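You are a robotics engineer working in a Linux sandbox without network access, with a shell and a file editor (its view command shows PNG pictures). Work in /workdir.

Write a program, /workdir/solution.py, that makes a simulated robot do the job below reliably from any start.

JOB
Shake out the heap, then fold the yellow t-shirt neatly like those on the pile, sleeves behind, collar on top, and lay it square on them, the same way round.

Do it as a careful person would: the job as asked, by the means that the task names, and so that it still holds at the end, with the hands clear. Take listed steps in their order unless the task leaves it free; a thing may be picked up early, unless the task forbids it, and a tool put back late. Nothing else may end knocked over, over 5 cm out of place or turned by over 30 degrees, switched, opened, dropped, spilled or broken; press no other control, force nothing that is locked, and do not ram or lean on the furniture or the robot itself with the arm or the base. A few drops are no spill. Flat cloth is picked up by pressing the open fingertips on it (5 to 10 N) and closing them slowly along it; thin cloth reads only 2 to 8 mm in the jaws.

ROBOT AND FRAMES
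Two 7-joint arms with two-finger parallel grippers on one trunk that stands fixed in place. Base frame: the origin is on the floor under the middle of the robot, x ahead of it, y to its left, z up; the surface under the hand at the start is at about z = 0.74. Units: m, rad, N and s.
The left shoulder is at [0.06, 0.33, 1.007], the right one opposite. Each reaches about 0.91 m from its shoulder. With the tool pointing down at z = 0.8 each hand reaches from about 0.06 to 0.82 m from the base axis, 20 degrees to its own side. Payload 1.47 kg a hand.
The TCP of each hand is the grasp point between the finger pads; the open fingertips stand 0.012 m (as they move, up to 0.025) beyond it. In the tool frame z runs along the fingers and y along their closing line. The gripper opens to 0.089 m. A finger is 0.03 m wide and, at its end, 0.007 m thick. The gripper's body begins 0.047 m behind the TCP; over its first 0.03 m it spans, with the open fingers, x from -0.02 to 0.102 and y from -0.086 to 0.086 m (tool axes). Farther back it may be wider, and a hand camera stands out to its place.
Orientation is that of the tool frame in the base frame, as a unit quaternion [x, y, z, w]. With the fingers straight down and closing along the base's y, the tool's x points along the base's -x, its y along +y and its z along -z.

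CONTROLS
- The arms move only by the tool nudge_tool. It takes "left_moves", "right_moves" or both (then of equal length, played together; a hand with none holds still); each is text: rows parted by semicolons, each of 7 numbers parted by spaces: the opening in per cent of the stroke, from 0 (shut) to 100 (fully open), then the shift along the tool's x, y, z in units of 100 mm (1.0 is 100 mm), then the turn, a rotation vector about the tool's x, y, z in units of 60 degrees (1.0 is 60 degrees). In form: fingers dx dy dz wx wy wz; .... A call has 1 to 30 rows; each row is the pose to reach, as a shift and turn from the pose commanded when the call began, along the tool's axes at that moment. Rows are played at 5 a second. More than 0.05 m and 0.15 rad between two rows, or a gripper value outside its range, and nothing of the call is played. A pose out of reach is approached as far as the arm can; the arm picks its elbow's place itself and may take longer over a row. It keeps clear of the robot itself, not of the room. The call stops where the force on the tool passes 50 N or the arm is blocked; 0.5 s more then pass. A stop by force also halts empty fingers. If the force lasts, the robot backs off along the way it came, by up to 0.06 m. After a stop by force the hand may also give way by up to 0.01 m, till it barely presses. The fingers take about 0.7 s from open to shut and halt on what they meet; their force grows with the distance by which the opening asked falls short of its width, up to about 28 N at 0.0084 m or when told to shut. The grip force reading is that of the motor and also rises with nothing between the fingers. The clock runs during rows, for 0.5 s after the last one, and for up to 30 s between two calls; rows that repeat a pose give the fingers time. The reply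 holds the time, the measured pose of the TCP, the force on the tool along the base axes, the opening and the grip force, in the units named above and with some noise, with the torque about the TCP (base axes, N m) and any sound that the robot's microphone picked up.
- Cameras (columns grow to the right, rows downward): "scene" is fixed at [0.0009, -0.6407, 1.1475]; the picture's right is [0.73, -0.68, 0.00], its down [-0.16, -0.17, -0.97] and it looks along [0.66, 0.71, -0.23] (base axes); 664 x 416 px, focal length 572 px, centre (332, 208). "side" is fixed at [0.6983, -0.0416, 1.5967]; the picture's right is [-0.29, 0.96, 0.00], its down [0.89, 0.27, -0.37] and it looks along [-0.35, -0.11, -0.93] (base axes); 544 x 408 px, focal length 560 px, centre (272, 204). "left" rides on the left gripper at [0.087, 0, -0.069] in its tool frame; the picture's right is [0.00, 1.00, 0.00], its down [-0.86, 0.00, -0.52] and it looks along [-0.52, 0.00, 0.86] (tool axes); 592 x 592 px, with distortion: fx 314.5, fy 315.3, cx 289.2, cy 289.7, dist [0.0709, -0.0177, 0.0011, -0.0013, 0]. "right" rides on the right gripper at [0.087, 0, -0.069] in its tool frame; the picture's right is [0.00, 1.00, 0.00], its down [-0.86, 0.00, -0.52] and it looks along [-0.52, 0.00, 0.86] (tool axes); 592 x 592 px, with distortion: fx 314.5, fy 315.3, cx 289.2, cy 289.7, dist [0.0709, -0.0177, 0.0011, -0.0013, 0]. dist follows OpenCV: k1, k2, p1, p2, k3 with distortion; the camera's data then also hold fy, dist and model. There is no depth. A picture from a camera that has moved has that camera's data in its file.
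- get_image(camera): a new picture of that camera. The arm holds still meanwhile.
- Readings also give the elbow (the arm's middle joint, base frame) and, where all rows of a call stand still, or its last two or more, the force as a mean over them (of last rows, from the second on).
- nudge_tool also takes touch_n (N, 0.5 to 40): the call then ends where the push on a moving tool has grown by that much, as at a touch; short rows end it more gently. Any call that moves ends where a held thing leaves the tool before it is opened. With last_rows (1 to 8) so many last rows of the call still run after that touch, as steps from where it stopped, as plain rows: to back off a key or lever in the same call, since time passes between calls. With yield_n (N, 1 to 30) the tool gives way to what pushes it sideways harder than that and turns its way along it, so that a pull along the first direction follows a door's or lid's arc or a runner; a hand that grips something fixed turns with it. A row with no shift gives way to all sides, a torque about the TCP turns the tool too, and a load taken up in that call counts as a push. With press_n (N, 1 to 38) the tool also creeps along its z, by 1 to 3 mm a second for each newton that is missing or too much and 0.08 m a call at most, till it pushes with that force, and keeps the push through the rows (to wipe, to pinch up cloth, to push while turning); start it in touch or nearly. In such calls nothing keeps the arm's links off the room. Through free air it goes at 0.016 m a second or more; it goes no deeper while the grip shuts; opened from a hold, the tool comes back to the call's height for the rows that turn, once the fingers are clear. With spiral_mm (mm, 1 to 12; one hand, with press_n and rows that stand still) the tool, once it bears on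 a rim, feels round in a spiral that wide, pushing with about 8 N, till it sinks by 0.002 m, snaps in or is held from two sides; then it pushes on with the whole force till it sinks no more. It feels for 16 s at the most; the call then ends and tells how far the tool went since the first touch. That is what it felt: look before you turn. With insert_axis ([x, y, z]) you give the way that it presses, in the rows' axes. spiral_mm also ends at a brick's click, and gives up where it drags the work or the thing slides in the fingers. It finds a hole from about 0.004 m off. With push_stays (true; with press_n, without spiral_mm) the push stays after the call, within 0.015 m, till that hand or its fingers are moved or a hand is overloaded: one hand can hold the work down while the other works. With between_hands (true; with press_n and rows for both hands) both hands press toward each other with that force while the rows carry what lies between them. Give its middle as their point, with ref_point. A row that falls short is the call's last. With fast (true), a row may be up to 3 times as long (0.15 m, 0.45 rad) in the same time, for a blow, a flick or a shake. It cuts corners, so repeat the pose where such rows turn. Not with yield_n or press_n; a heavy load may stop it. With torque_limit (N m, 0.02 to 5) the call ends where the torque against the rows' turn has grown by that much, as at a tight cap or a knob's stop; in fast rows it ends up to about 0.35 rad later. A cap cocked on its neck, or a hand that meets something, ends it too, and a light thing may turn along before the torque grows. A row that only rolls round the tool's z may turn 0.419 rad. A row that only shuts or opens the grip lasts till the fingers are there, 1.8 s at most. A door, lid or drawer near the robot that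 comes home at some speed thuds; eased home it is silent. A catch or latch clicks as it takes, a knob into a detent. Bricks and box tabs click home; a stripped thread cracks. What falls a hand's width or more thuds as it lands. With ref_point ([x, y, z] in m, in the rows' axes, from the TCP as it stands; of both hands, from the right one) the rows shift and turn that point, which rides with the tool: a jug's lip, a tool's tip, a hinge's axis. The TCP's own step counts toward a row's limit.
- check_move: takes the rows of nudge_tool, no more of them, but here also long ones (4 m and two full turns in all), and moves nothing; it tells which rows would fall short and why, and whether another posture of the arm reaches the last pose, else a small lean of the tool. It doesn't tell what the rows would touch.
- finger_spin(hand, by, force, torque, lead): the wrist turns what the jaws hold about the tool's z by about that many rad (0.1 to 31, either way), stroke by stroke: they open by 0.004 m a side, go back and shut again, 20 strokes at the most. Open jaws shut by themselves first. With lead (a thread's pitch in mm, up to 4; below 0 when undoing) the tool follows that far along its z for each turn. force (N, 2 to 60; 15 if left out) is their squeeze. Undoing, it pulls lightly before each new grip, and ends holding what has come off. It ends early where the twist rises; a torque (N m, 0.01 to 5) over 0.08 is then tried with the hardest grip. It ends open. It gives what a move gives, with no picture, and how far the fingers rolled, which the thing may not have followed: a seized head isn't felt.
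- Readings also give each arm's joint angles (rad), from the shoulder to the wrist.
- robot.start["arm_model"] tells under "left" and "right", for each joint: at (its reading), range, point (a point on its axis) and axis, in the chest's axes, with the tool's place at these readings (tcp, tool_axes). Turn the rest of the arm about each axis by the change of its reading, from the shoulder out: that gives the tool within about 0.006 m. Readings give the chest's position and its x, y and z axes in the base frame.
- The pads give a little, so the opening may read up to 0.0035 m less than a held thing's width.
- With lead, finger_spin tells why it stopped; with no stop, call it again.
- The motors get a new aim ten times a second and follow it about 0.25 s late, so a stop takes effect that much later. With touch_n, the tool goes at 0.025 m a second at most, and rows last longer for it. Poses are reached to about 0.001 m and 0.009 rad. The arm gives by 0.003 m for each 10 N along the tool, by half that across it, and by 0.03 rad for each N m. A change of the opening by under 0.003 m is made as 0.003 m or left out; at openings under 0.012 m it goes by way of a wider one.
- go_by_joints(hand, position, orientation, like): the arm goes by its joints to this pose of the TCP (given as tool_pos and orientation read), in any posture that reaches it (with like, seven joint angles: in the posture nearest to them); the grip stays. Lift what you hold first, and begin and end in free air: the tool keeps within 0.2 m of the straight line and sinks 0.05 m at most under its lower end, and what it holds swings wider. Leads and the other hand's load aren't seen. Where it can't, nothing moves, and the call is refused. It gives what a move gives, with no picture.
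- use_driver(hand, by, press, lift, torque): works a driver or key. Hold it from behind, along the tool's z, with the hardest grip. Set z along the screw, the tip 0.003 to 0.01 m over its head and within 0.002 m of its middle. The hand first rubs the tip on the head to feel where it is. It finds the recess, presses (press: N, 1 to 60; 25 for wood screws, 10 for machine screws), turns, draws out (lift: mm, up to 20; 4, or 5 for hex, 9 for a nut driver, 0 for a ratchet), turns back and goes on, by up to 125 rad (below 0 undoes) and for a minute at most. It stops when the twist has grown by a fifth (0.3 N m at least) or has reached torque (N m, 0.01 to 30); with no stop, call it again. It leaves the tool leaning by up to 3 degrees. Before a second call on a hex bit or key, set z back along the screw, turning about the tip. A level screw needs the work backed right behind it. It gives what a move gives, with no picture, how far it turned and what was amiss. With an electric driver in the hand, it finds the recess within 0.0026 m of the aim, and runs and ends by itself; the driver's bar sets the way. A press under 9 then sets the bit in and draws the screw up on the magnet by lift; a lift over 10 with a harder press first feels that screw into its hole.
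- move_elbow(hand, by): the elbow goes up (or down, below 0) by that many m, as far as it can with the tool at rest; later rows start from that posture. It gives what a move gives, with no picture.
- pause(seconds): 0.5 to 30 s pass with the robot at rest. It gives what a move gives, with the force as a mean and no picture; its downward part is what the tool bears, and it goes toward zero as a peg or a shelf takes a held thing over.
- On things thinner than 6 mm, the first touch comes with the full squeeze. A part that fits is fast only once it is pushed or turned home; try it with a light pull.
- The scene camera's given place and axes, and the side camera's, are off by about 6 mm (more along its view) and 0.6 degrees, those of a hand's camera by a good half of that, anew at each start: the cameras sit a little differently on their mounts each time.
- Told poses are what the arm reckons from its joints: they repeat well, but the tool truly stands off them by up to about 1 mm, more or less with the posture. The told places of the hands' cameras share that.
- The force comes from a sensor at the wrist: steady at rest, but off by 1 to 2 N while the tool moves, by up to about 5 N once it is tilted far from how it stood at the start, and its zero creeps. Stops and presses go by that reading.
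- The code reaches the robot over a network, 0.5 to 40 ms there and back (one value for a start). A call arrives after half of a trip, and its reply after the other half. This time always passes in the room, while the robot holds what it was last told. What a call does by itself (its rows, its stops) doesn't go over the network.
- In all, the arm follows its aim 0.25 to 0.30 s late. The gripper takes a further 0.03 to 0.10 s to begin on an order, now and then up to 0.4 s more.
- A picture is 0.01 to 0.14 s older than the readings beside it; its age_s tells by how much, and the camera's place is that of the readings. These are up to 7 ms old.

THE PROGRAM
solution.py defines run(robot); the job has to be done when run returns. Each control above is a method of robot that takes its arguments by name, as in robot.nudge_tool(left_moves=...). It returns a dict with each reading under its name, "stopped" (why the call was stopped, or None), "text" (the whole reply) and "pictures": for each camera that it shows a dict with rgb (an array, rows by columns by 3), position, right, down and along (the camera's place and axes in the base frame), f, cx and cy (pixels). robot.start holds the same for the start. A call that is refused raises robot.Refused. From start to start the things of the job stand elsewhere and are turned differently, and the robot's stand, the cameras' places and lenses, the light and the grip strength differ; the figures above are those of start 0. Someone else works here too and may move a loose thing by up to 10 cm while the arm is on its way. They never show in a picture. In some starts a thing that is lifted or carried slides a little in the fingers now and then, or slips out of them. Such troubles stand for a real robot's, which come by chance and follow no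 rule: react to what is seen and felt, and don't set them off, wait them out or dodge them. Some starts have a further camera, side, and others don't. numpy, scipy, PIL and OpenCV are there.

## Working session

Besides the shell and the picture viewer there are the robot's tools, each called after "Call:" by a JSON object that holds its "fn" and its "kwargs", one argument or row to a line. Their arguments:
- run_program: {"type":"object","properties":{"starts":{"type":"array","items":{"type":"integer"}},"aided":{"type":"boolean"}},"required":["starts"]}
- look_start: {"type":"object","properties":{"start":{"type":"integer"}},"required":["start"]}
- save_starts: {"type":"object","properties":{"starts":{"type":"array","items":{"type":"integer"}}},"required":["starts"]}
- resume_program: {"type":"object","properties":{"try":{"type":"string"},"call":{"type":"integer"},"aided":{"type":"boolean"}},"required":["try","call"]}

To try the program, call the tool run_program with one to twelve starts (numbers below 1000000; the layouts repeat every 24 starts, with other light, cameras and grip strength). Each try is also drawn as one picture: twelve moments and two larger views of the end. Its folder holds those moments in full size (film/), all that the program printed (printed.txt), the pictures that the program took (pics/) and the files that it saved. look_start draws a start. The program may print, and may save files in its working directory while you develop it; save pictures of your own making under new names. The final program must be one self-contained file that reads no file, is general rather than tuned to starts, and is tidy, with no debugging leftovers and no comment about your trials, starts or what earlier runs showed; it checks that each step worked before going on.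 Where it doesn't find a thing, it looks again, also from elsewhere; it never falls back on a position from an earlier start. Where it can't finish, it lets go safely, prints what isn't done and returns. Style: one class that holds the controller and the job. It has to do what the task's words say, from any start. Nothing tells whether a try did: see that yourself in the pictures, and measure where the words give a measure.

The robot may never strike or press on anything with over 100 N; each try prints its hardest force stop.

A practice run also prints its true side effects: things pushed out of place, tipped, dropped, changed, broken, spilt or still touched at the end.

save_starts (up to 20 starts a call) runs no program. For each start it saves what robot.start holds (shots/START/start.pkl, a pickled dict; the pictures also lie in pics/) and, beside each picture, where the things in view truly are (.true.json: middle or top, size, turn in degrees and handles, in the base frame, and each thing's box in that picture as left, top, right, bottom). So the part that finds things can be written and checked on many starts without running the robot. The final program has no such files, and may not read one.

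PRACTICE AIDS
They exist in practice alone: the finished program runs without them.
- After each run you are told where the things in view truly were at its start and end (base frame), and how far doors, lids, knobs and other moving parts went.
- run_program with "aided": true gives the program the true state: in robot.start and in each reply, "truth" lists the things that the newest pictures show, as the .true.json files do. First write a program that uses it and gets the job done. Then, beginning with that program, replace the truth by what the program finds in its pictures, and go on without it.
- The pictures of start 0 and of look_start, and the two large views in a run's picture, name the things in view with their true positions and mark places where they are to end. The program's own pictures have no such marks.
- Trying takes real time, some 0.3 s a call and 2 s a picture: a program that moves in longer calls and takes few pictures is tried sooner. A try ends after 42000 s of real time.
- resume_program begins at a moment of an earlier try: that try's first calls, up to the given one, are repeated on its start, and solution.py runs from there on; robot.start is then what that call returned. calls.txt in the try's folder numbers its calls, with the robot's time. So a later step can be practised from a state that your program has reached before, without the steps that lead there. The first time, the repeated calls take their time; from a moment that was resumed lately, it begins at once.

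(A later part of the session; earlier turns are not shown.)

```bash
cd /workdir && sed -n 1,340p src/job.py
```

```text
    # ---- looking ----

    def picture(self, hand):
        """A picture from a hand's camera, with the camera's known error taken out."""
        picture = self.robot.get_image(camera=hand)['pictures'][hand]
        error = self.camera_error[hand] * np.exp(1j * self.aim[hand][3])
        return {**picture, 'position': np.array(picture['position']) - [error.real, error.imag, 0.0]}

    def view_from(self, hand, place, height, lean, z, yaw=0.0):
        other = HANDS[hand == 'left']
        self.travel({other: self.parked(other), hand: self.viewpoint(hand, place, height, lean, yaw)}, 2)
        return self.plan(self.picture(hand), z)

    def calibrate(self, hand, place, height, z):
        """Find a camera's error: it turns with the hand, while flat cloth seen from one place stays where it is."""
        views, turns = [], []
        for roll in (-1.2, 1.2):
            views.append(self.view_from(hand, place, height, 0.25, z, self.bearing(self.outward(hand, place)) + SIDE[hand] * roll))
            turns.append(np.exp(1j * self.aim[hand][3]))
        self.camera_error[hand] += complex(*self.offset(*views, place)) / (turns[1] - turns[0])

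    def parked(self, hand):
        """A pose out of the way of the other hand and its camera."""
        y = SIDE[hand] * max(0.36, SIDE[hand] * self.area.origin[1] + 0.55)
        return self.pose(hand, (0.36, np.clip(y, -0.7, 0.85)), 1.08, SIDE[hand] * 0.4, opening=100.0)

    def travel(self, goals, dwell=0):
        """Rise clear of the things on the table, then go to these poses; feel the way where an arm can't swing there."""
        low = {hand: self.shifted(hand, UP * (HOVER - self.aim[hand][2])) for hand in goals if self.aim[hand][2] < HOVER - 0.03}
        if low:
            self.move(low, QUICK)
        waiting = [hand for hand, goal in goals.items() if np.linalg.norm((goal - self.aim[hand])[:4]) > 0.05]
        for _ in range(2):
            waiting = [hand for hand in waiting if not self.swing(hand, goals[hand])]
        return self.move(goals, dwell=dwell, touch_n=10) if waiting else self.move(goals, QUICK, dwell)

    def overview(self, attempt):
        """A picture of the whole table from each hand, at each attempt from another place."""
        x, y, shift = OUTLOOKS[attempt]
        self.travel({hand: self.viewpoint(hand, (x, SIDE[hand] * y + shift), 1.33, 0.47) for hand in HANDS}, 3)
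        return {hand: self.picture(hand) for hand in HANDS}

    def survey(self):
        """Find the table's edges and the pile, and choose where to work."""
        for attempt in range(len(OUTLOOKS)):
            pictures = self.overview(attempt)
            self.near_edge, self.left_edge = 0.0, 1.0
            self.left_edge = self.table_edge(self.plan(pictures['left'], TABLE), np.array([0.6, 0.1]), np.array([0, 1.0]))[1]
            self.near_edge = self.table_edge(self.plan(pictures['right'], TABLE), np.array([0.45, -0.24]), np.array([-1.0, 0]))[0]
            piles = [(abs(pile.centre[1] - picture['position'][1]), pile) for picture in pictures.values()
                     for pile in self.find_pile(self.plan(picture, self.pile_top))]
            if piles:
                self.pile = min(piles, key=lambda item: item[0])[1]
                self.area = self.choose_area()
                return pictures
        raise LookupError('no pile of folded shirts is in sight')

    def locate(self, pictures):
        """The middle of the loose shirt in the picture that shows the most of it, or None."""
        masks = [self.find_shirt(self.plan(picture, TABLE + 0.005))[0] for picture in pictures.values()]
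        masks = [mask for mask in masks if mask is not None]
        return self.places(max(masks, key=np.sum)).mean(0) if masks else None

    def choose_area(self):
        """Where the shirt is best spread: on the table, clear of the pile and in reach of both hands."""
        along = np.repeat([0.0, 0.15, 0.27, 0.33, 0.42], 2)
        side = np.outer([0.19, 0.17, 0.22, 0.255, 0.14], [1, -1]).ravel()
        best, area = np.inf, None
        for x, y, angle in itertools.product(np.arange(0.03, 0.13, 0.02), np.arange(0.14, 0.42, 0.01), np.arange(-0.4, 0.41, 0.05)):
            frame = SimpleNamespace(origin=np.array([self.near_edge + x, self.left_edge - y]), up=self.heading(angle))
            rim = self.in_frame(frame, along, side)
            room = np.r_[rim[:, 0] - self.near_edge - 0.025, self.left_edge - rim[:, 1], self.pile_distance(rim) - 0.01]
            far = max(np.linalg.norm(self.in_frame(frame, 0.45, SIDE[hand] * 0.15) - SHOULDER[hand][:2]) for hand in HANDS)
            cost = (10 * np.maximum(-room, 0).sum() + 0.6 * np.maximum(0.02 - room, 0).sum() + 0.12 * abs(angle)
                    + 0.3 * max(far - 0.72, 0) + 4 * max(far - 0.87, 0) + 0.5 * max(0.33 - frame.origin[0], 0))
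            if cost < best:
                best, area = cost, frame
        return area

    def look(self, place=None, height=1.3, lean=0.52, z=TABLE + 0.005):
        """Look down with the left hand's camera until all of the shirt is in sight, and keep it as a mask."""
        place = self.in_frame(self.area, 0.1) if place is None else place
        for attempt in range(len(OUTLOOKS)):
            if place is not None:
                self.view = self.view_from('left', place, height, lean, z)
                self.mask, whole = self.find_shirt(self.view)
                if whole:
                    return
            place = self.locate(self.overview(attempt)) if self.mask is None else self.places(self.mask).mean(0)
            height, lean = min(height + 0.05 * attempt, 1.36), 0.28
        if self.mask is None:
            raise LookupError('the shirt is not in sight')

    def look_at_pile(self):
        """Measure the pile's place anew, from straight above."""
        for attempt, shift in enumerate(((0.0, 0.0), (0.0, 0.0), (-0.08, -0.06), (-0.08, 0.06), (0.0, 0.0))):
            piles = self.find_pile(self.view_from('right', self.pile.centre + shift, 1.2 + 0.03 * attempt, 0.25, self.pile_top))
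            piles = [pile for pile in piles if np.linalg.norm(pile.centre - self.pile.centre) < 0.15]
            if piles:
                moved = np.linalg.norm(piles[0].centre - self.pile.centre)
                self.pile = piles[0]
                if moved < 0.04:
                    return
        raise LookupError('the pile is not in sight')

    # ---- handling cloth ----

    def grip(self, hand, spot, out, camera=None, insist=False, anchor=1.0, splay=(0.0, 0.0), opening=50.0, tilt=0.0):
        """The pose that sets a hand on the cloth for a pinch, and what that pose costs.

        The jaws close along the way out over the cloth's edge and meet at the spot; with an anchor of 1 the inner
        finger stays where it is. Where the arm must lean to get there, it leans about the closing line, which is
        turned as far as that takes. The camera is kept off the table, and on the side given where the wrist easily
        allows that, or in any case when this is insisted on.
        """
        outward = self.outward(hand, spot)
        wanted = 0.0 if camera is None else self.wrap(self.bearing(camera) - self.bearing(outward))
        for turn, extra in sorted(itertools.product(np.linspace(-1.5, 1.5, 21), np.arange(0, 0.75, 0.03)),
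                                  key=lambda pair: abs(pair[0]) + 2 * pair[1]):
            line = self.heading(self.bearing(out) + turn)
            normal = self.across(line)
            rolls = [self.wrap(self.bearing(sign * normal) - self.bearing(outward)) for sign in (1, -1)]
            roll = max((roll for roll in rolls if abs(roll) < (2.7 if insist else 2.1)), key=lambda roll: np.cos(roll - wanted))
            yaw = self.bearing(outward) + roll
            lean = np.clip(normal @ splay + extra * np.sign(normal @ splay or normal @ outward), -0.75, 0.75)
            pose = self.pose(hand, spot + anchor * line * (opening - 6) * STROKE / 2, TABLE + 0.015 * np.sin(abs(lean)),
                             yaw, lean * normal - tilt * line, opening)
            reachable = max(self.stretch(hand, pose), self.stretch(hand, np.r_[spot, pose[2:]])) <= ARM - 0.004
            if reachable and self.heading(yaw) @ pose[4:6] > -0.5 and (abs(roll - wanted) < 0.8 or not insist):
                return SimpleNamespace(pose=pose, spot=spot, line=line, anchor=anchor, cost=abs(turn) + 2 * extra)
        return SimpleNamespace(pose=pose, spot=spot, line=line, anchor=anchor, cost=np.inf)

    def clearance(self, grip):
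        """How far the fingers of a pinch stay from the pile."""
        reach = grip.pose[6] * STROKE / 2 + 0.018
        rim = [grip.pose[:2] + a * reach * grip.line + b * 0.016 * self.across(grip.line)
               for a in (-1, -0.5, 0, 0.5, 1) for b in (-1, 1)]
        return self.pile_distance(rim).min()

    def holds(self, hand, least=0.0):
        """Whether there is cloth in the jaws; a very thin gap counts only under the full squeeze."""
        least = max(least, 0.0007 if self.reading[hand + '_grip_force'] > 10 else 0.002)
        return self.aim[hand][6] < 1 and least < self.reading[hand + '_finger_gap'] < 0.017

    def press(self, hands, force):
        """Lower the fingertips until they bear on what is under them."""
        for _ in range(6):
            self.play({hand: [self.aim[hand]] * 4 for hand in hands}, press_n=force)
            if all(self.reading[hand + '_force'][2] > 0.65 * force for hand in hands):
                return True
        return False

    def pinch(self, grips, thickness=0.0, least=0.0):
        """Press the open fingertips on the cloth and close them slowly along it; the hands that missed, opened again."""
        def raised(height):
            return {hand: grip.pose + np.r_[-0.012 * grip.pose[4:6], height, 0, 0, 0, 0] for hand, grip in grips.items()}
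        idle = {hand: self.parked(hand) for hand in HANDS if hand not in grips and not self.holds(hand)}
        if not (all(np.isfinite(grip.cost) for grip in grips.values())
                and self.travel({**idle, **raised(HOVER - TABLE)}) and self.move(raised(0.01 + thickness))):
            return list(grips)
        self.press(list(grips), 7)
        count = int(max(grip.pose[6] for grip in grips.values()) / 5)
        rows = {hand: [self.shifted(hand, np.r_[-grip.anchor * (grip.pose[6] - max(opening, 6)) * STROKE / 2 * grip.line, 0.0], opening)
                       for opening in [*np.linspace(grip.pose[6], 14, count)[1:], 0.0]] for hand, grip in grips.items()}
        if not self.play(rows, press_n=7):
            self.play({hand: [self.shifted(hand, UP * 0.1 * self.reading[hand + '_finger_gap'], 0.0)] * 2 for hand in grips})
        missed = [hand for hand in grips if not self.holds(hand, least)]
        self.let_go(missed)
        return missed

    def take(self, grips, thickness=0.0, least=0.0):
        """Pinch with all of these hands; False, with all jaws open, where one of them missed."""
        missed = self.pinch(grips, thickness, least)
        if missed:
            self.let_go([hand for hand in grips if hand not in missed])
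        return not missed

    def carry(self, ways, speed=0.22, dwell=0):
        """Move with the cloth, which has to stay in the jaws."""
        for _ in range(3):
            arrived = self.move(ways, speed, dwell)
            if not all(self.holds(hand) for hand in ways):
                raise RuntimeError('the shirt slipped out of the fingers')
            if arrived:
                return
            hand = next(iter(ways))
            points = np.array([pose[:3] for pose in ways[hand]])
            nearest = np.argmin(np.linalg.norm(points - self.aim[hand][:3], axis=1))
            ways = {hand: way[min(nearest + 1, len(way) - 1):] for hand, way in ways.items()}

    def let_go(self, hands, away=None, opening=32.0):
        """Open the jaws, draw each hand this far away, and rise."""
        away = away or dict.fromkeys(hands, (0.0, 0.0))
        if hands:
            self.move({hand: [self.shifted(hand, opening=opening), self.shifted(hand, np.r_[away[hand], 0.004], opening),
                              self.shifted(hand, np.r_[away[hand], 0.05], opening)] for hand in hands}, 0.15)

    def put_down(self):
        """Lay whatever the hands still hold on the free part of the table, and open them."""
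        holders = [hand for hand in HANDS if self.holds(hand)]
        if len(holders) == 1 and self.aim[holders[0]][2] > HOVER:
            hand, other = holders[0], HANDS[holders[0] == 'left']
            self.move({other: self.parked(other)})
            self.move({hand: [self.pose(hand, self.in_frame(self.area, 0.2, -SIDE[hand] * side), z)
                              for side, z in ((0.15, 1.26), (0.15, 1.15), (-0.12, 0.79))]})
        elif holders:
            drop = min(self.aim[hand][2] for hand in holders) - self.pile_top - 0.03
            self.move({hand: self.shifted(hand, -UP * max(drop, 0.0)) for hand in holders})
        self.let_go([hand for hand in HANDS if self.aim[hand][6] < 30])

    def holding(self, hand, frame, along, side, z, pitch=0.0):
        """The pose of one of two hands that hold the cloth square to a frame."""
        return self.pose(hand, self.in_frame(frame, along, side), z, self.bearing(frame.up) + self.facing[hand],
                         pitch * frame.up - SIDE[hand] * self.splay[hand] * self.across(frame.up))

    def pair(self, frame, half, points, pitch=0.0):
        """Waypoints for both hands, side by side along a frame, from places and heights."""
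        return {hand: [self.holding(hand, frame, along, SIDE[hand] * half, z, pitch) for along, z in points] for hand in HANDS}

    def hold_square_to(self, up):
        """Note how the hands stand to the cloth that they hold far apart; half of their distance."""
        self.facing = {hand: self.aim[hand][3] - self.bearing(up) for hand in HANDS}
        self.splay = dict.fromkeys(HANDS, 0.0)
        return np.linalg.norm(self.aim['left'][:2] - self.aim['right'][:2]) / 2

    def drag(self, start, end, turn, line):
        """Shift and turn cloth under the open fingertips of one hand, which are set on it along a line."""
        hand = min(HANDS, key=lambda hand: max(abs(np.linalg.norm(place - SHOULDER[hand][:2]) - 0.5) for place in (start, end)))
        middle = np.mean([self.bearing(self.outward(hand, place)) for place in (start, end)])
        yaw = min((self.bearing(line) + quarter * np.pi / 2 for quarter in (-3, -1, 1, 3)), key=lambda yaw: abs(yaw + turn / 2 - middle))
        yaw = np.clip(yaw + turn / 2 - middle, abs(turn) / 2 - ROLL + 0.2, ROLL - 0.2 - abs(turn) / 2) + middle - turn / 2
        other = HANDS[hand == 'left']
        self.travel({other: self.parked(other), hand: self.pose(hand, start, HOVER, yaw, opening=100.0)})
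        self.move({hand: self.pose(hand, start, TABLE + 0.02)}, 0.12)
        self.press([hand], 3.5)
        self.move({hand: self.pose(hand, end, self.aim[hand][2], yaw + turn)}, 0.05, press_n=3.5)
        self.move({hand: self.shifted(hand, UP * 0.06)}, 0.12)

    # ---- shaking out ----

    def shake(self, half, along, z):
        self.carry(self.pair(self.area, half, [(along, z - 0.07), (along, z), (along, z - 0.07), (along, z)]), 0.65, 2)

    def corner_grip(self, hand, corner, line, depth):
        options = []
        for inset, aside, turn in itertools.product((0.0, 0.01, 0.02), (0, -0.5, 0.5), (0, 0.4, -0.4, 0.8, -0.8, 1.2, -1.2, 1.57)):
            spot = corner.place - (depth + inset) * self.heading(self.bearing(corner.out) + aside)
            grip = self.grip(hand, spot, self.heading(self.bearing(line) + turn), corner.out, anchor=0.0)
            grip.cost += 40 * inset + 0.5 * abs(aside) + 0.4 * abs(turn) + 300 * max(0.008 - self.clearance(grip), 0)
            options.append(grip)
            if grip.cost < 0.01:
                break
        return min(options, key=lambda grip: grip.cost)

    def can_take(self, left, right):
        """Whether the hands reach these two places without meeting or crossing."""
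        distances = [np.linalg.norm(place - SHOULDER[hand][:2]) for hand, place in zip(HANDS, (left, right))]
        return (0.24 < min(distances) and max(distances) < 0.85 and np.linalg.norm(left - right) > 0.21
                and self.unit(left - right) @ self.across(self.area.up) > -0.35)

    @staticmethod
    def crowded(left, right):
        """Whether, seen from above, the arms come close to each other on their ways to these two places."""
        arms = [np.linspace(SHOULDER[hand][:2], place, 30) for hand, place in zip(HANDS, (left, right))]
        return np.linalg.norm(arms[0][:, None] - arms[1], axis=-1).min() < 0.1

    def corner_pairs(self, third_first):
        """Pairs of corners, the farthest apart first; or first a third corner with either of those two."""
        corners = self.corners(self.mask)
        pairs = sorted(itertools.combinations(corners, 2),
                       key=lambda two: -np.linalg.norm(two[0].place - two[1].place) - 0.02 * (two[0].turn + two[1].turn))
        if third_first and pairs:
            first, second = pairs[0]
            third = max(corners, key=lambda corner: abs((corner.place - first.place) @ self.across(second.place - first.place)))
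            pairs.sort(key=lambda two: {id(corner) for corner in two} not in ({id(first), id(third)}, {id(second), id(third)}))
        return pairs

    def edge_pairs(self, shirt, edges):
        """Pairs of a spread shirt's corners, each given by the way in its frame in which it lies farthest."""
        return [[SimpleNamespace(place=self.in_frame(shirt, *self.farthest(self.mask, shirt, way)),
                                 out=self.unit(self.in_frame(shirt, *way) - shirt.origin)) for way in edge] for edge in edges]

    def shake_by_corners(self, pairs, misses):
        """Lift the shirt by the first of these pairs of corners that is in reach, stretch it, shake it and lay it down."""
        pairs = [sorted(two, key=lambda corner: -corner.place @ self.across(self.area.up)) for two in pairs]
        pairs = [two for pair in pairs for two in (pair, pair[::-1]) if self.can_take(two[0].place, two[1].place)]
        pairs.sort(key=lambda two: self.crowded(two[0].place, two[1].place))
        if not pairs:
            self.drag(self.places(self.mask).mean(0), self.in_frame(self.area, 0.15), 0.0, self.area.up)
            return False
        left, right = pairs[misses // 2 % len(pairs)]
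        ahead = -self.across(self.unit(left.place - right.place))
        depth = 0.022 + 0.007 * (misses % 3)
        grips = {hand: self.corner_grip(hand, corner, ahead, depth) for hand, corner in zip(HANDS, (left, right))}
        if not self.take(grips, least=0.0026):
            return False
        half = self.hold_square_to(ahead)
        self.carry({hand: [self.shifted(hand, UP * 0.1)] + way for hand, way in self.pair(self.area, half, [(0.12, 1.15)]).items()})
        for _ in range(2):
            half = self.hold_square_to(self.area.up)
            if not self.move(self.pair(self.area, half + 0.09, [(0.12, 1.15)]), 0.025, touch_n=2.5):
                break
        half = self.hold_square_to(self.area.up) - 0.008
        self.shake(half, 0.12, 1.15)
        for shift in np.arange(0.0, 0.12, 0.01):
            frame = SimpleNamespace(origin=self.in_frame(self.area, 0.0, shift), up=self.area.up)
            if self.pile_distance(self.in_frame(frame, np.linspace(0.2, 0.34, 8), -half)).min() > 0.035:
                break
        self.carry(self.pair(frame, half, [(0.0, 1.1), (0.0, 1.04), (0.14, 0.89), (0.26, 0.8), (0.34, 0.765)]))
        self.let_go(HANDS)
        return True

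    def hem_spots(self, shirt, face_up, depth):
        """For each hand its place in a corner of the hem, such that the shirt is then laid on its face."""
        spots = {}
        for hand in HANDS:
            side = -SIDE[hand] if face_up else SIDE[hand]
            spots[hand] = self.in_frame(shirt, *self.farthest(self.mask, shirt, [-1, side]) + [depth, -side * 0.018])
        return spots

    def shake_by_hem(self, shirt, spots):
        """Shake the shirt by the corners of its hem and lay it out, the collar away from the robot."""
        aside = self.across(shirt.up) * np.sign(self.across(shirt.up) @ (spots['left'] - spots['right']))
        if not self.take({hand: self.grip(hand, spots[hand], -shirt.up, SIDE[hand] * aside) for hand in HANDS}):
            return False
        half = self.hold_square_to(-self.across(aside))
        self.carry(self.pair(self.area, half, [(0.1, 0.9), (0.22, 1.26)]))
        self.shake(half, 0.22, 1.26)
        self.carry(self.pair(self.area, half, LAY[:1]))
        self.carry(self.pair(self.area, half, LAY[1:]), 0.2)
        self.let_go(HANDS, dict.fromkeys(HANDS, -0.01 * self.area.up))
        return True

    def unevenness(self, shirt):
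        """How much one shoulder lacks against the other, and the whole against its proper length."""
        left, right = (np.array([self.extent(self.mask, self.in_frame(shirt, 0.2, side * offset), shirt.up, [0.0])
                                 for offset in np.arange(0.02, 0.141, 0.005)]) for side in (1, -1))
        return np.abs(left - right).mean() + max(2.6 * shirt.half - shirt.length, 0)
```

```bash
cd /workdir && sed -n 340,660p src/job.py; cat src/tail.py; cat dev/build.sh
```

```text
    def spread(self, place):
        """Shake the shirt out until it lies flat on its face, with its hem toward the robot; its frame."""
        self.look(place, 1.2, 0.3)
        shakes = lays = misses = 0
        for _ in range(18):
            hem = self.find_hem(self.mask)
            if hem is None or misses > 3:
                pairs = self.corner_pairs(shakes > 1 and shakes % 2 == 0)
            else:
                shirt = self.square_up(self.mask, hem, 0.04, 0.21 if lays else 0.14)
                face_up = (self.view.printed & self.mask).sum() * CELL ** 2 > 0.004
                spots = self.hem_spots(shirt, face_up, 0.022 + 0.005 * (misses % 3))
                if not self.can_take(*spots.values()):
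                    pairs = self.edge_pairs(shirt, [((-1, side), (0.4, side)) for side in (1, -1)]) + self.corner_pairs(True)
                elif lays > 3 or (lays and shirt.half < 0.352 * shirt.length):
                    pairs = self.edge_pairs(shirt, [((0.6, 1), (0.6, -1)), ((1, 0.6), (1, -0.6))]) + self.corner_pairs(False)
                elif lays and not face_up and shirt.up @ self.area.up > 0.95 and self.unevenness(shirt) < 0.005 + 0.004 * lays:
                    return shirt
                else:
                    pairs = None
            if pairs is None:
                done = self.shake_by_hem(shirt, spots)
                lays += done
            else:
                done = self.shake_by_corners(pairs, misses)
                shakes, lays = shakes + done, 0
            misses = 0 if done else misses + 1
            if done and not self.camera_error['left']:
                self.calibrate('left', self.in_frame(self.area, 0.2), 1.3, TABLE + 0.005)
            self.look()
        raise RuntimeError('the shirt would not lie flat')

    # ---- folding ----

    def fold_over(self, spot, target):
        """With the hand that is better placed, pinch the cloth's edge at a spot and lay it over to the target."""
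        out = self.unit(spot - target)
        grips = {hand: self.grip(hand, spot, out) for hand in HANDS}

        def awkward(hand):
            distances = [np.linalg.norm(place - SHOULDER[hand][:2]) for place in (spot, target)]
            return grips[hand].cost + max(distances) + 8 * max(0.31 - distances[0], 0)
        hand = min(HANDS, key=awkward)
        if self.take({hand: grips[hand]}):
            start = self.aim[hand]
            span = np.linalg.norm(target - spot)
            self.move({hand: [self.pose(hand, start[:2] + share * (target - start[:2]), TABLE + 0.014 + rise * span, lean=start[4:6])
                              for share, rise in ARC]}, 0.16)
            self.let_go([hand], {hand: -0.008 * out})

    def fold_side(self, shirt, side, along, line, flat):
        """Fold one side of the shirt over a line along it, by the edge that lay at this place when it was flat.

        Earlier folds swing the cloth round the neck; the edge is taken where it is now and laid as from where it was.
        """
        aside = side * self.across(shirt.up)
        rays = [-0.008, 0.0, 0.008]
        edge = self.in_frame(shirt, along) + self.extent(flat, self.in_frame(shirt, along), aside, rays) * aside
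        sleeve = along > shirt.length / 2
        pivot = self.in_frame(shirt, 0.86 * shirt.length if sleeve else along, side * 0.06)
        for attempt in range(4):
            if self.extent(self.mask, self.in_frame(shirt, along), aside, rays) < line + 0.03:
                return
            swing = self.shoulder_angle(self.mask, shirt, pivot, side) - self.shoulder_angle(flat, shirt, pivot, side)
            way = self.heading(self.bearing(edge - pivot) + 0.9 * side * np.clip(swing, 0, 0.35) * sleeve)
            reach = self.extent(self.mask, pivot, way, rays) - 0.023 - 0.005 * attempt
            was = self.to_frame(shirt, pivot + reach * self.unit(edge - pivot))
            self.fold_over(pivot + reach * way, self.in_frame(shirt, was[0], 2 * side * line - was[1]))
            self.look()
        raise RuntimeError('a side would not fold')

    def shoulder_angle(self, mask, shirt, pivot, side):
        """The angle from the way to the collar, at which a circle round the pivot meets the shoulder."""
        angles = np.arange(0.6, 2.4, 0.01)
        circle = pivot + 0.115 * self.heading(self.bearing(shirt.up) + side * angles).T
        return angles[np.argmax(self.sample(mask, circle))]

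    def fold_sides(self, shirt):
        """Fold both sides and their sleeves onto the back; the frame of the strip that is left."""
        flat = self.mask
        for along, inset in ((0.024, 0.008), (0.72 * shirt.length, 0.009)):
            for side in (-1, 1):
                self.fold_side(shirt, side, along, self.pile.width / 2 - inset, flat)
        return self.square_up(self.mask, shirt, 0.03, 0.37)

    def strain(self, hand, strip, length):
        """About how far a hand has to lean to take its shoulder of a strip, and how far off the hem is for it."""
        hem, spot = (self.in_frame(strip, along, SIDE[hand] * 0.06) - SHOULDER[hand][:2] for along in (0.03, length - 0.05))
        slant = np.clip(SIDE[hand] * (self.bearing(strip.up) - self.bearing(spot)) + 0.3, 0.05, np.pi / 2)
        return max((np.linalg.norm(spot) - 0.665) / (0.27 * np.sin(slant)) - 0.33, 0) + 4 * max(np.linalg.norm(hem) - 0.78, 0)

    def folding_place(self, strip):
        """Where the strip is best folded in half: clear of the pile, with both ends in easy reach and little way to go."""
        ends = self.in_frame(strip, ENDS * strip.length)
        rim = np.meshgrid(np.linspace(0.0, strip.length + 0.01, 9), (-0.1, 0.1))
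        best, place = np.inf, None
        for x, y, turn in itertools.product(np.arange(-10, 3) / 100, np.arange(-24, 5) / 100, np.arange(-10, 5) / 20):
            up = self.heading(self.bearing(strip.up) + turn)
            frame = SimpleNamespace(origin=ends[0] + [x, y] - ENDS[0] * strip.length * up, up=up)
            outline = self.in_frame(frame, *rim).reshape(-1, 2)
            room = np.array([outline[:, 0].min() - self.near_edge - 0.03, self.pile_distance(outline).min() - 0.02, frame.origin[0] - 0.28])
            ways = np.linalg.norm(self.in_frame(frame, ENDS * strip.length) - ends, axis=1)
            cost = (10 * np.maximum(-room, 0).sum() + 0.7 * sum(self.strain(hand, frame, strip.length) for hand in HANDS)
                    + 0.4 * ways.sum() + 0.05 * (ways > 0.001).sum())
            if cost < best:
                best, place = cost, frame
        return place

    def bring_in_reach(self, strip):
        """Walk the strip to its place for folding, first by one end and then by the other, which keeps it straight."""
        goals = self.in_frame(self.folding_place(strip), ENDS * strip.length)
        for index, goal in enumerate(goals):
            ends = self.in_frame(strip, ENDS * strip.length)
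            start, pivot = ends[index], ends[1 - index]
            up = self.unit(goal - pivot) * (1 if index else -1)
            if index:
                goal = pivot + np.linalg.norm(start - pivot) * up
            if np.linalg.norm(goal - start) > 0.02:
                self.drag(start, goal, self.wrap(self.bearing(up) - self.bearing(strip.up)), strip.up)
                strip = SimpleNamespace(origin=goal - ENDS[index] * strip.length * up, up=up)
                self.look(self.in_frame(strip, 0.15))
                strip = self.square_up(self.mask, strip, 0.08, 0.33)
        return strip

    def shoulder_grip(self, hand, strip, attempt):
        """The grip on the strip's end beside the collar, with the low corner of a leaning finger well on the cloth."""
        aside = SIDE[hand] * self.across(strip.up)
        edge = min(self.extent(self.mask, self.in_frame(strip, strip.length - back), aside, [0.0]) for back in (0.045, 0.06))
        catch, side = 0.035 + 0.005 * attempt, SPAN
        for _ in range(2):
            end = self.extent(self.mask, self.in_frame(strip, 0.2), strip.up, SIDE[hand] * (side + np.linspace(-0.01, 0.01, 7)))
            grip = self.grip(hand, self.in_frame(strip, 0.2 + end - catch, SIDE[hand] * side), strip.up,
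                             self.heading(self.bearing(strip.up) + self.facing[hand]), insist=True,
                             splay=-self.splay[hand] * aside, opening=(catch + 0.02) / STROKE, tilt=0.09)
            slant = abs(grip.pose[4:6] @ self.across(grip.line)) + max(grip.line @ aside, 0)
            side = np.clip(edge - 0.02 - 0.02 * slant - 0.004 * attempt, 0.05, SPAN)
        return grip

    def face_shoulders(self, strip):
        """Choose the cameras' sides for taking the shoulders: outward, or for one hand inward where its wrist needs that."""
        rolls = {hand: abs(self.bearing(strip.up) + SIDE[hand] * np.pi / 2 - self.bearing(
            self.outward(hand, self.in_frame(strip, strip.length - 0.05, SIDE[hand] * SPAN)))) for hand in HANDS}
        for inward in (None, max(HANDS, key=rolls.get)):
            self.splay = {hand: 0.3 if hand == inward else 0.1 for hand in HANDS}
            self.facing = {hand: SIDE[hand] * np.pi / 2 * (-1 if hand == inward else 1) for hand in HANDS}
            if max(rolls.values()) < 2.2 and all(np.isfinite(self.shoulder_grip(hand, strip, 0).cost) for hand in HANDS):
                return

    def take_shoulders(self, strip):
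        """Pinch the strip's end on both sides of the collar; for each hand its place in the frame, or None."""
        self.face_shoulders(strip)
        grips, empty = {}, HANDS
        for attempt in range(3):
            grips.update({hand: self.shoulder_grip(hand, strip, attempt) for hand in empty})
            empty = self.pinch({hand: grips[hand] for hand in empty}, 0.006)
            if not empty:
                return {hand: self.to_frame(strip, grip.spot) for hand, grip in grips.items()}
        self.let_go([hand for hand in HANDS if hand not in empty])
        return None

    def fold_half(self, strip):
        """With both hands, lay the shoulders onto the hem; the frame of the packet."""
        for _ in range(2):
            strip = self.square_up(self.mask, strip, 0.06, 0.34)
            spots = self.take_shoulders(strip)
            if spots:
                break
            self.look(self.in_frame(strip, 0.1))
        else:
            raise RuntimeError('the shoulders would not be taken')
        ways = {}
        for hand, (start, side) in spots.items():
            span = 2 * start - strip.length + OVERLAP
            ways[hand] = [self.holding(hand, strip, start - share * span, side, TABLE + 0.02 + 0.9 * rise * span) for share, rise in ARC]
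        self.carry(ways, 0.16)
        self.let_go(HANDS, dict.fromkeys(HANDS, -0.025 * strip.up))
        return self.look_at_packet(self.in_frame(strip, 0.1), -strip.up)

    def look_at_packet(self, place, up):
        """The frame of the folded shirt, from a look at the place where it is expected."""
        self.look(place, 1.22, 0.3, TABLE + 0.012)
        return self.find_packet(self.mask, up)

    def check_packet(self, packet):
        """The folded shirt has to be square and of the pile's size, with its print smooth and in the middle."""
        middle = SimpleNamespace(origin=self.in_frame(packet, packet.length / 2), up=packet.up)
        beyond = np.abs(self.to_frame(middle, self.outline(self.mask))) - [packet.length / 2, packet.half]
        misfit = np.array([packet.length - self.pile.length, 2 * packet.half - self.pile.width]) - LOFT
        mark, squareness = self.find_print(self.view, self.mask)
        if np.abs(misfit).max() > 0.028 or beyond.max() > 0.02 or squareness < 0.8 or abs(self.to_frame(packet, mark)[1]) > 0.03:
            raise RuntimeError('the fold is not neat')

    # ---- stacking ----

    def turning_place(self):
        """Where the packet's middle is to lie once it is turned: clear of the pile and in reach of both hands."""
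        best, place = np.inf, None
        for along, side, turn in itertools.product(np.arange(0.08, 0.31, 0.02), np.arange(-0.2, 0.17, 0.02), np.arange(-0.4, 0.41, 0.1)):
            frame = SimpleNamespace(origin=self.in_frame(self.area, along, side), up=self.heading(self.bearing(self.area.up) + turn))
            room = np.array([frame.origin[0] - self.near_edge, self.left_edge - frame.origin[1], self.pile_distance(frame.origin)]) - 0.17
            distances = np.array([np.linalg.norm(self.in_frame(frame, 0.045, SIDE[hand] * 0.06) - SHOULDER[hand][:2]) for hand in HANDS])
            cost = (10 * np.maximum(-room, 0).sum() + 2 * np.maximum(np.abs(distances - 0.55) - 0.18, 0).sum() + 0.3 * abs(side)
                    + 0.3 * abs(along - 0.12) + 0.03 * abs(self.wrap(self.bearing(frame.up) - self.bearing(self.pile.up))) + 0.06 * abs(turn))
            if cost < best:
                best, place = cost, frame
        return place

    def turn_round(self, packet):
        """Turn the packet on the table until its collar points away, like those on the pile; its frame then."""
        goal = self.turning_place()
        for _ in range(4):
            if packet.up @ goal.up > 0.85:
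                return packet
            turn = self.wrap(self.bearing(goal.up) - self.bearing(packet.up))
            self.drag(self.in_frame(packet, self.pile.length / 2), goal.origin, 1.05 * turn, self.across(packet.up))
            packet = self.look_at_packet(goal.origin + [0.02, 0.0], goal.up)
        raise RuntimeError('the folded shirt would not turn')

    def take_sides(self, packet, along, attempt):
        """Pinch all layers of the packet at both sides; for each hand its place across the packet, or None."""
        catch, tilt = CATCH + 0.004 * attempt, 0.38
        grips, sides = {}, {}
        for hand in HANDS:
            aside = SIDE[hand] * self.across(packet.up)
            sides[hand] = SIDE[hand] * (self.extent(self.mask, self.in_frame(packet, along), aside, np.linspace(-0.015, 0.015, 7)) - catch)
            grips[hand] = self.grip(hand, self.in_frame(packet, along, sides[hand]), aside, packet.up, insist=True,
                                    opening=(catch + 0.018) / STROKE, tilt=tilt)
        self.facing, self.splay = dict.fromkeys(HANDS, 0.0), dict.fromkeys(HANDS, tilt)
        return sides if self.take(grips, 0.012, 0.005) else None

    def landing_shift(self, goal, half, along):
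        """How far to the left of its place on the pile the packet has to be set down for both hands to reach."""
        def cost(shift):
            far = max(np.linalg.norm(self.in_frame(goal, along, shift + SIDE[hand] * half) - SHOULDER[hand][:2]) for hand in HANDS)
            return 10 * max(far - 0.885, 0) + abs(shift)
        return min(np.arange(-5, 6) / 100, key=cost)

    def stack(self, packet):
        """Carry the packet by its sides and lay it on the pile, the fold first."""
        for attempt in range(3):
            self.check_packet(packet)
            self.look_at_pile()
            drop = SHARE * packet.length
            sides = self.take_sides(packet, drop, attempt)
            if sides:
                break
            packet = self.look_at_packet(self.in_frame(packet, 0.12), packet.up)
        else:
            raise RuntimeError('the folded shirt would not be taken')
        pile, top, left = self.pile, self.pile_top, self.across(self.pile.up)
        half, middle = (sides['left'] - sides['right']) / 2 + 0.01, (sides['left'] + sides['right']) / 2
        start = SimpleNamespace(origin=self.in_frame(packet, 0.0, middle), up=packet.up)
        goal = SimpleNamespace(origin=pile.centre - packet.length / 2 * pile.up + middle * left, up=pile.up)
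        shift = self.landing_shift(goal, half, drop)
        goal.origin += shift * left
        self.carry(self.pair(start, half, [(drop - 0.004, TABLE + 0.04), (0.75 * drop, TABLE + 0.6 * drop),
                                           (0.5 * drop, top + drop + 0.03)], PITCH), 0.15)
        self.carry(self.pair(goal, half, [(0.4 * drop, top + drop + 0.02)], PITCH), 0.2, 2)
        self.carry(self.pair(goal, half, [(0.45 * drop, top + 0.85 * drop), (0.75 * drop, top + 0.55 * drop),
                                          (0.97 * drop, top + 0.035), (drop, top + 0.021)], PITCH), 0.1)
        away = {hand: 0.03 * SIDE[hand] * left for hand in HANDS}
        if shift:
            free, holder = HANDS if shift > 0 else HANDS[::-1]
            self.let_go([free], away, 40.0)
            self.carry({holder: [self.shifted(holder, np.r_[-shift * left, 0.0])]}, 0.05)
        self.let_go([hand for hand in HANDS if self.aim[hand][6] < 1], away, 40.0)

    def lies_square(self):
        """Whether, from above, no cloth stands out far beyond the pile and the print on top is where the pile has it."""
        pile = self.pile
        view = self.view_from('right', pile.centre, 1.22, 0.25, self.pile_top + 0.013)
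        for mask in self.blobs(view.cloth, 0.018):
            if self.sample(mask, pile.centre):
                mark, squareness = self.find_print(view, mask)
                beyond = np.abs((self.outline(mask) - pile.centre) @ np.c_[pile.up, self.across(pile.up)]) - [pile.length / 2, pile.width / 2]
                return beyond.max() < LOFT / 2 + 0.024 and squareness > 0.76 and np.linalg.norm(mark - pile.mark) < 0.035
        return False

    def take_off(self):
        """Lift the shirt off the pile again."""
        for along in (-0.03, 0.0, 0.03):
            grip = self.grip('right', self.pile.centre + along * self.pile.up, self.pile.up, anchor=0.0)
            if self.take({'right': grip}, self.pile_top - TABLE + 0.025):
                self.carry({'right': [self.shifted('right', UP * 0.42)]})
                return
        raise LookupError('the shirt is on the pile, but not square on it')

    # ---- the job ----

    def fold_and_stack(self, place):
        for rounds_left in (2, 1, 0):
            try:
                strip = self.bring_in_reach(self.fold_sides(self.spread(place)))
                self.stack(self.turn_round(self.fold_half(strip)))
                if self.lies_square():
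                    return
                if not rounds_left:
                    raise LookupError('the shirt is on the pile, but not square on it')
                self.take_off()
                raise RuntimeError('the shirt did not lie square on the pile')
            except RuntimeError as trouble:
                print(f'This round failed: {trouble}.')
                self.put_down()
                place = self.in_frame(self.area, 0.2)
        raise LookupError('the shirt is not folded and not on the pile')

    def work(self):
        try:
            place = self.locate(self.survey())
            self.calibrate('right', self.pile.centre, 1.2, self.pile_top)
            self.look_at_pile()
            self.fold_and_stack(place)
        except (LookupError, self.robot.Refused) as trouble:
            print(f'Not done: {trouble}.')
            self.put_down()
        self.travel({hand: self.parked(hand) for hand in HANDS})


def run(robot):
    ShirtFolder(robot).work()
#!/bin/bash
cd /workdir
parts="src/head.py src/motion.py src/see.py src/job.py"
if [ -z "$1" ]; then cat $parts src/tail.py > solution.py; else cat $parts dev/devbase.py dev/$1.py > solution.py
[ -f dev/keys.txt ] || (cd dev; python3 -c "from lay import L; print({n:d['key'] for n,d in L.items()})" > keys.txt)
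python3 - <<'F'
s=open('solution.py').read().replace('@KEYS@',open('dev/keys.txt').read().strip()); open('solution.py','w').write(s)
F
fi
python3 -m py_compile solution.py
```

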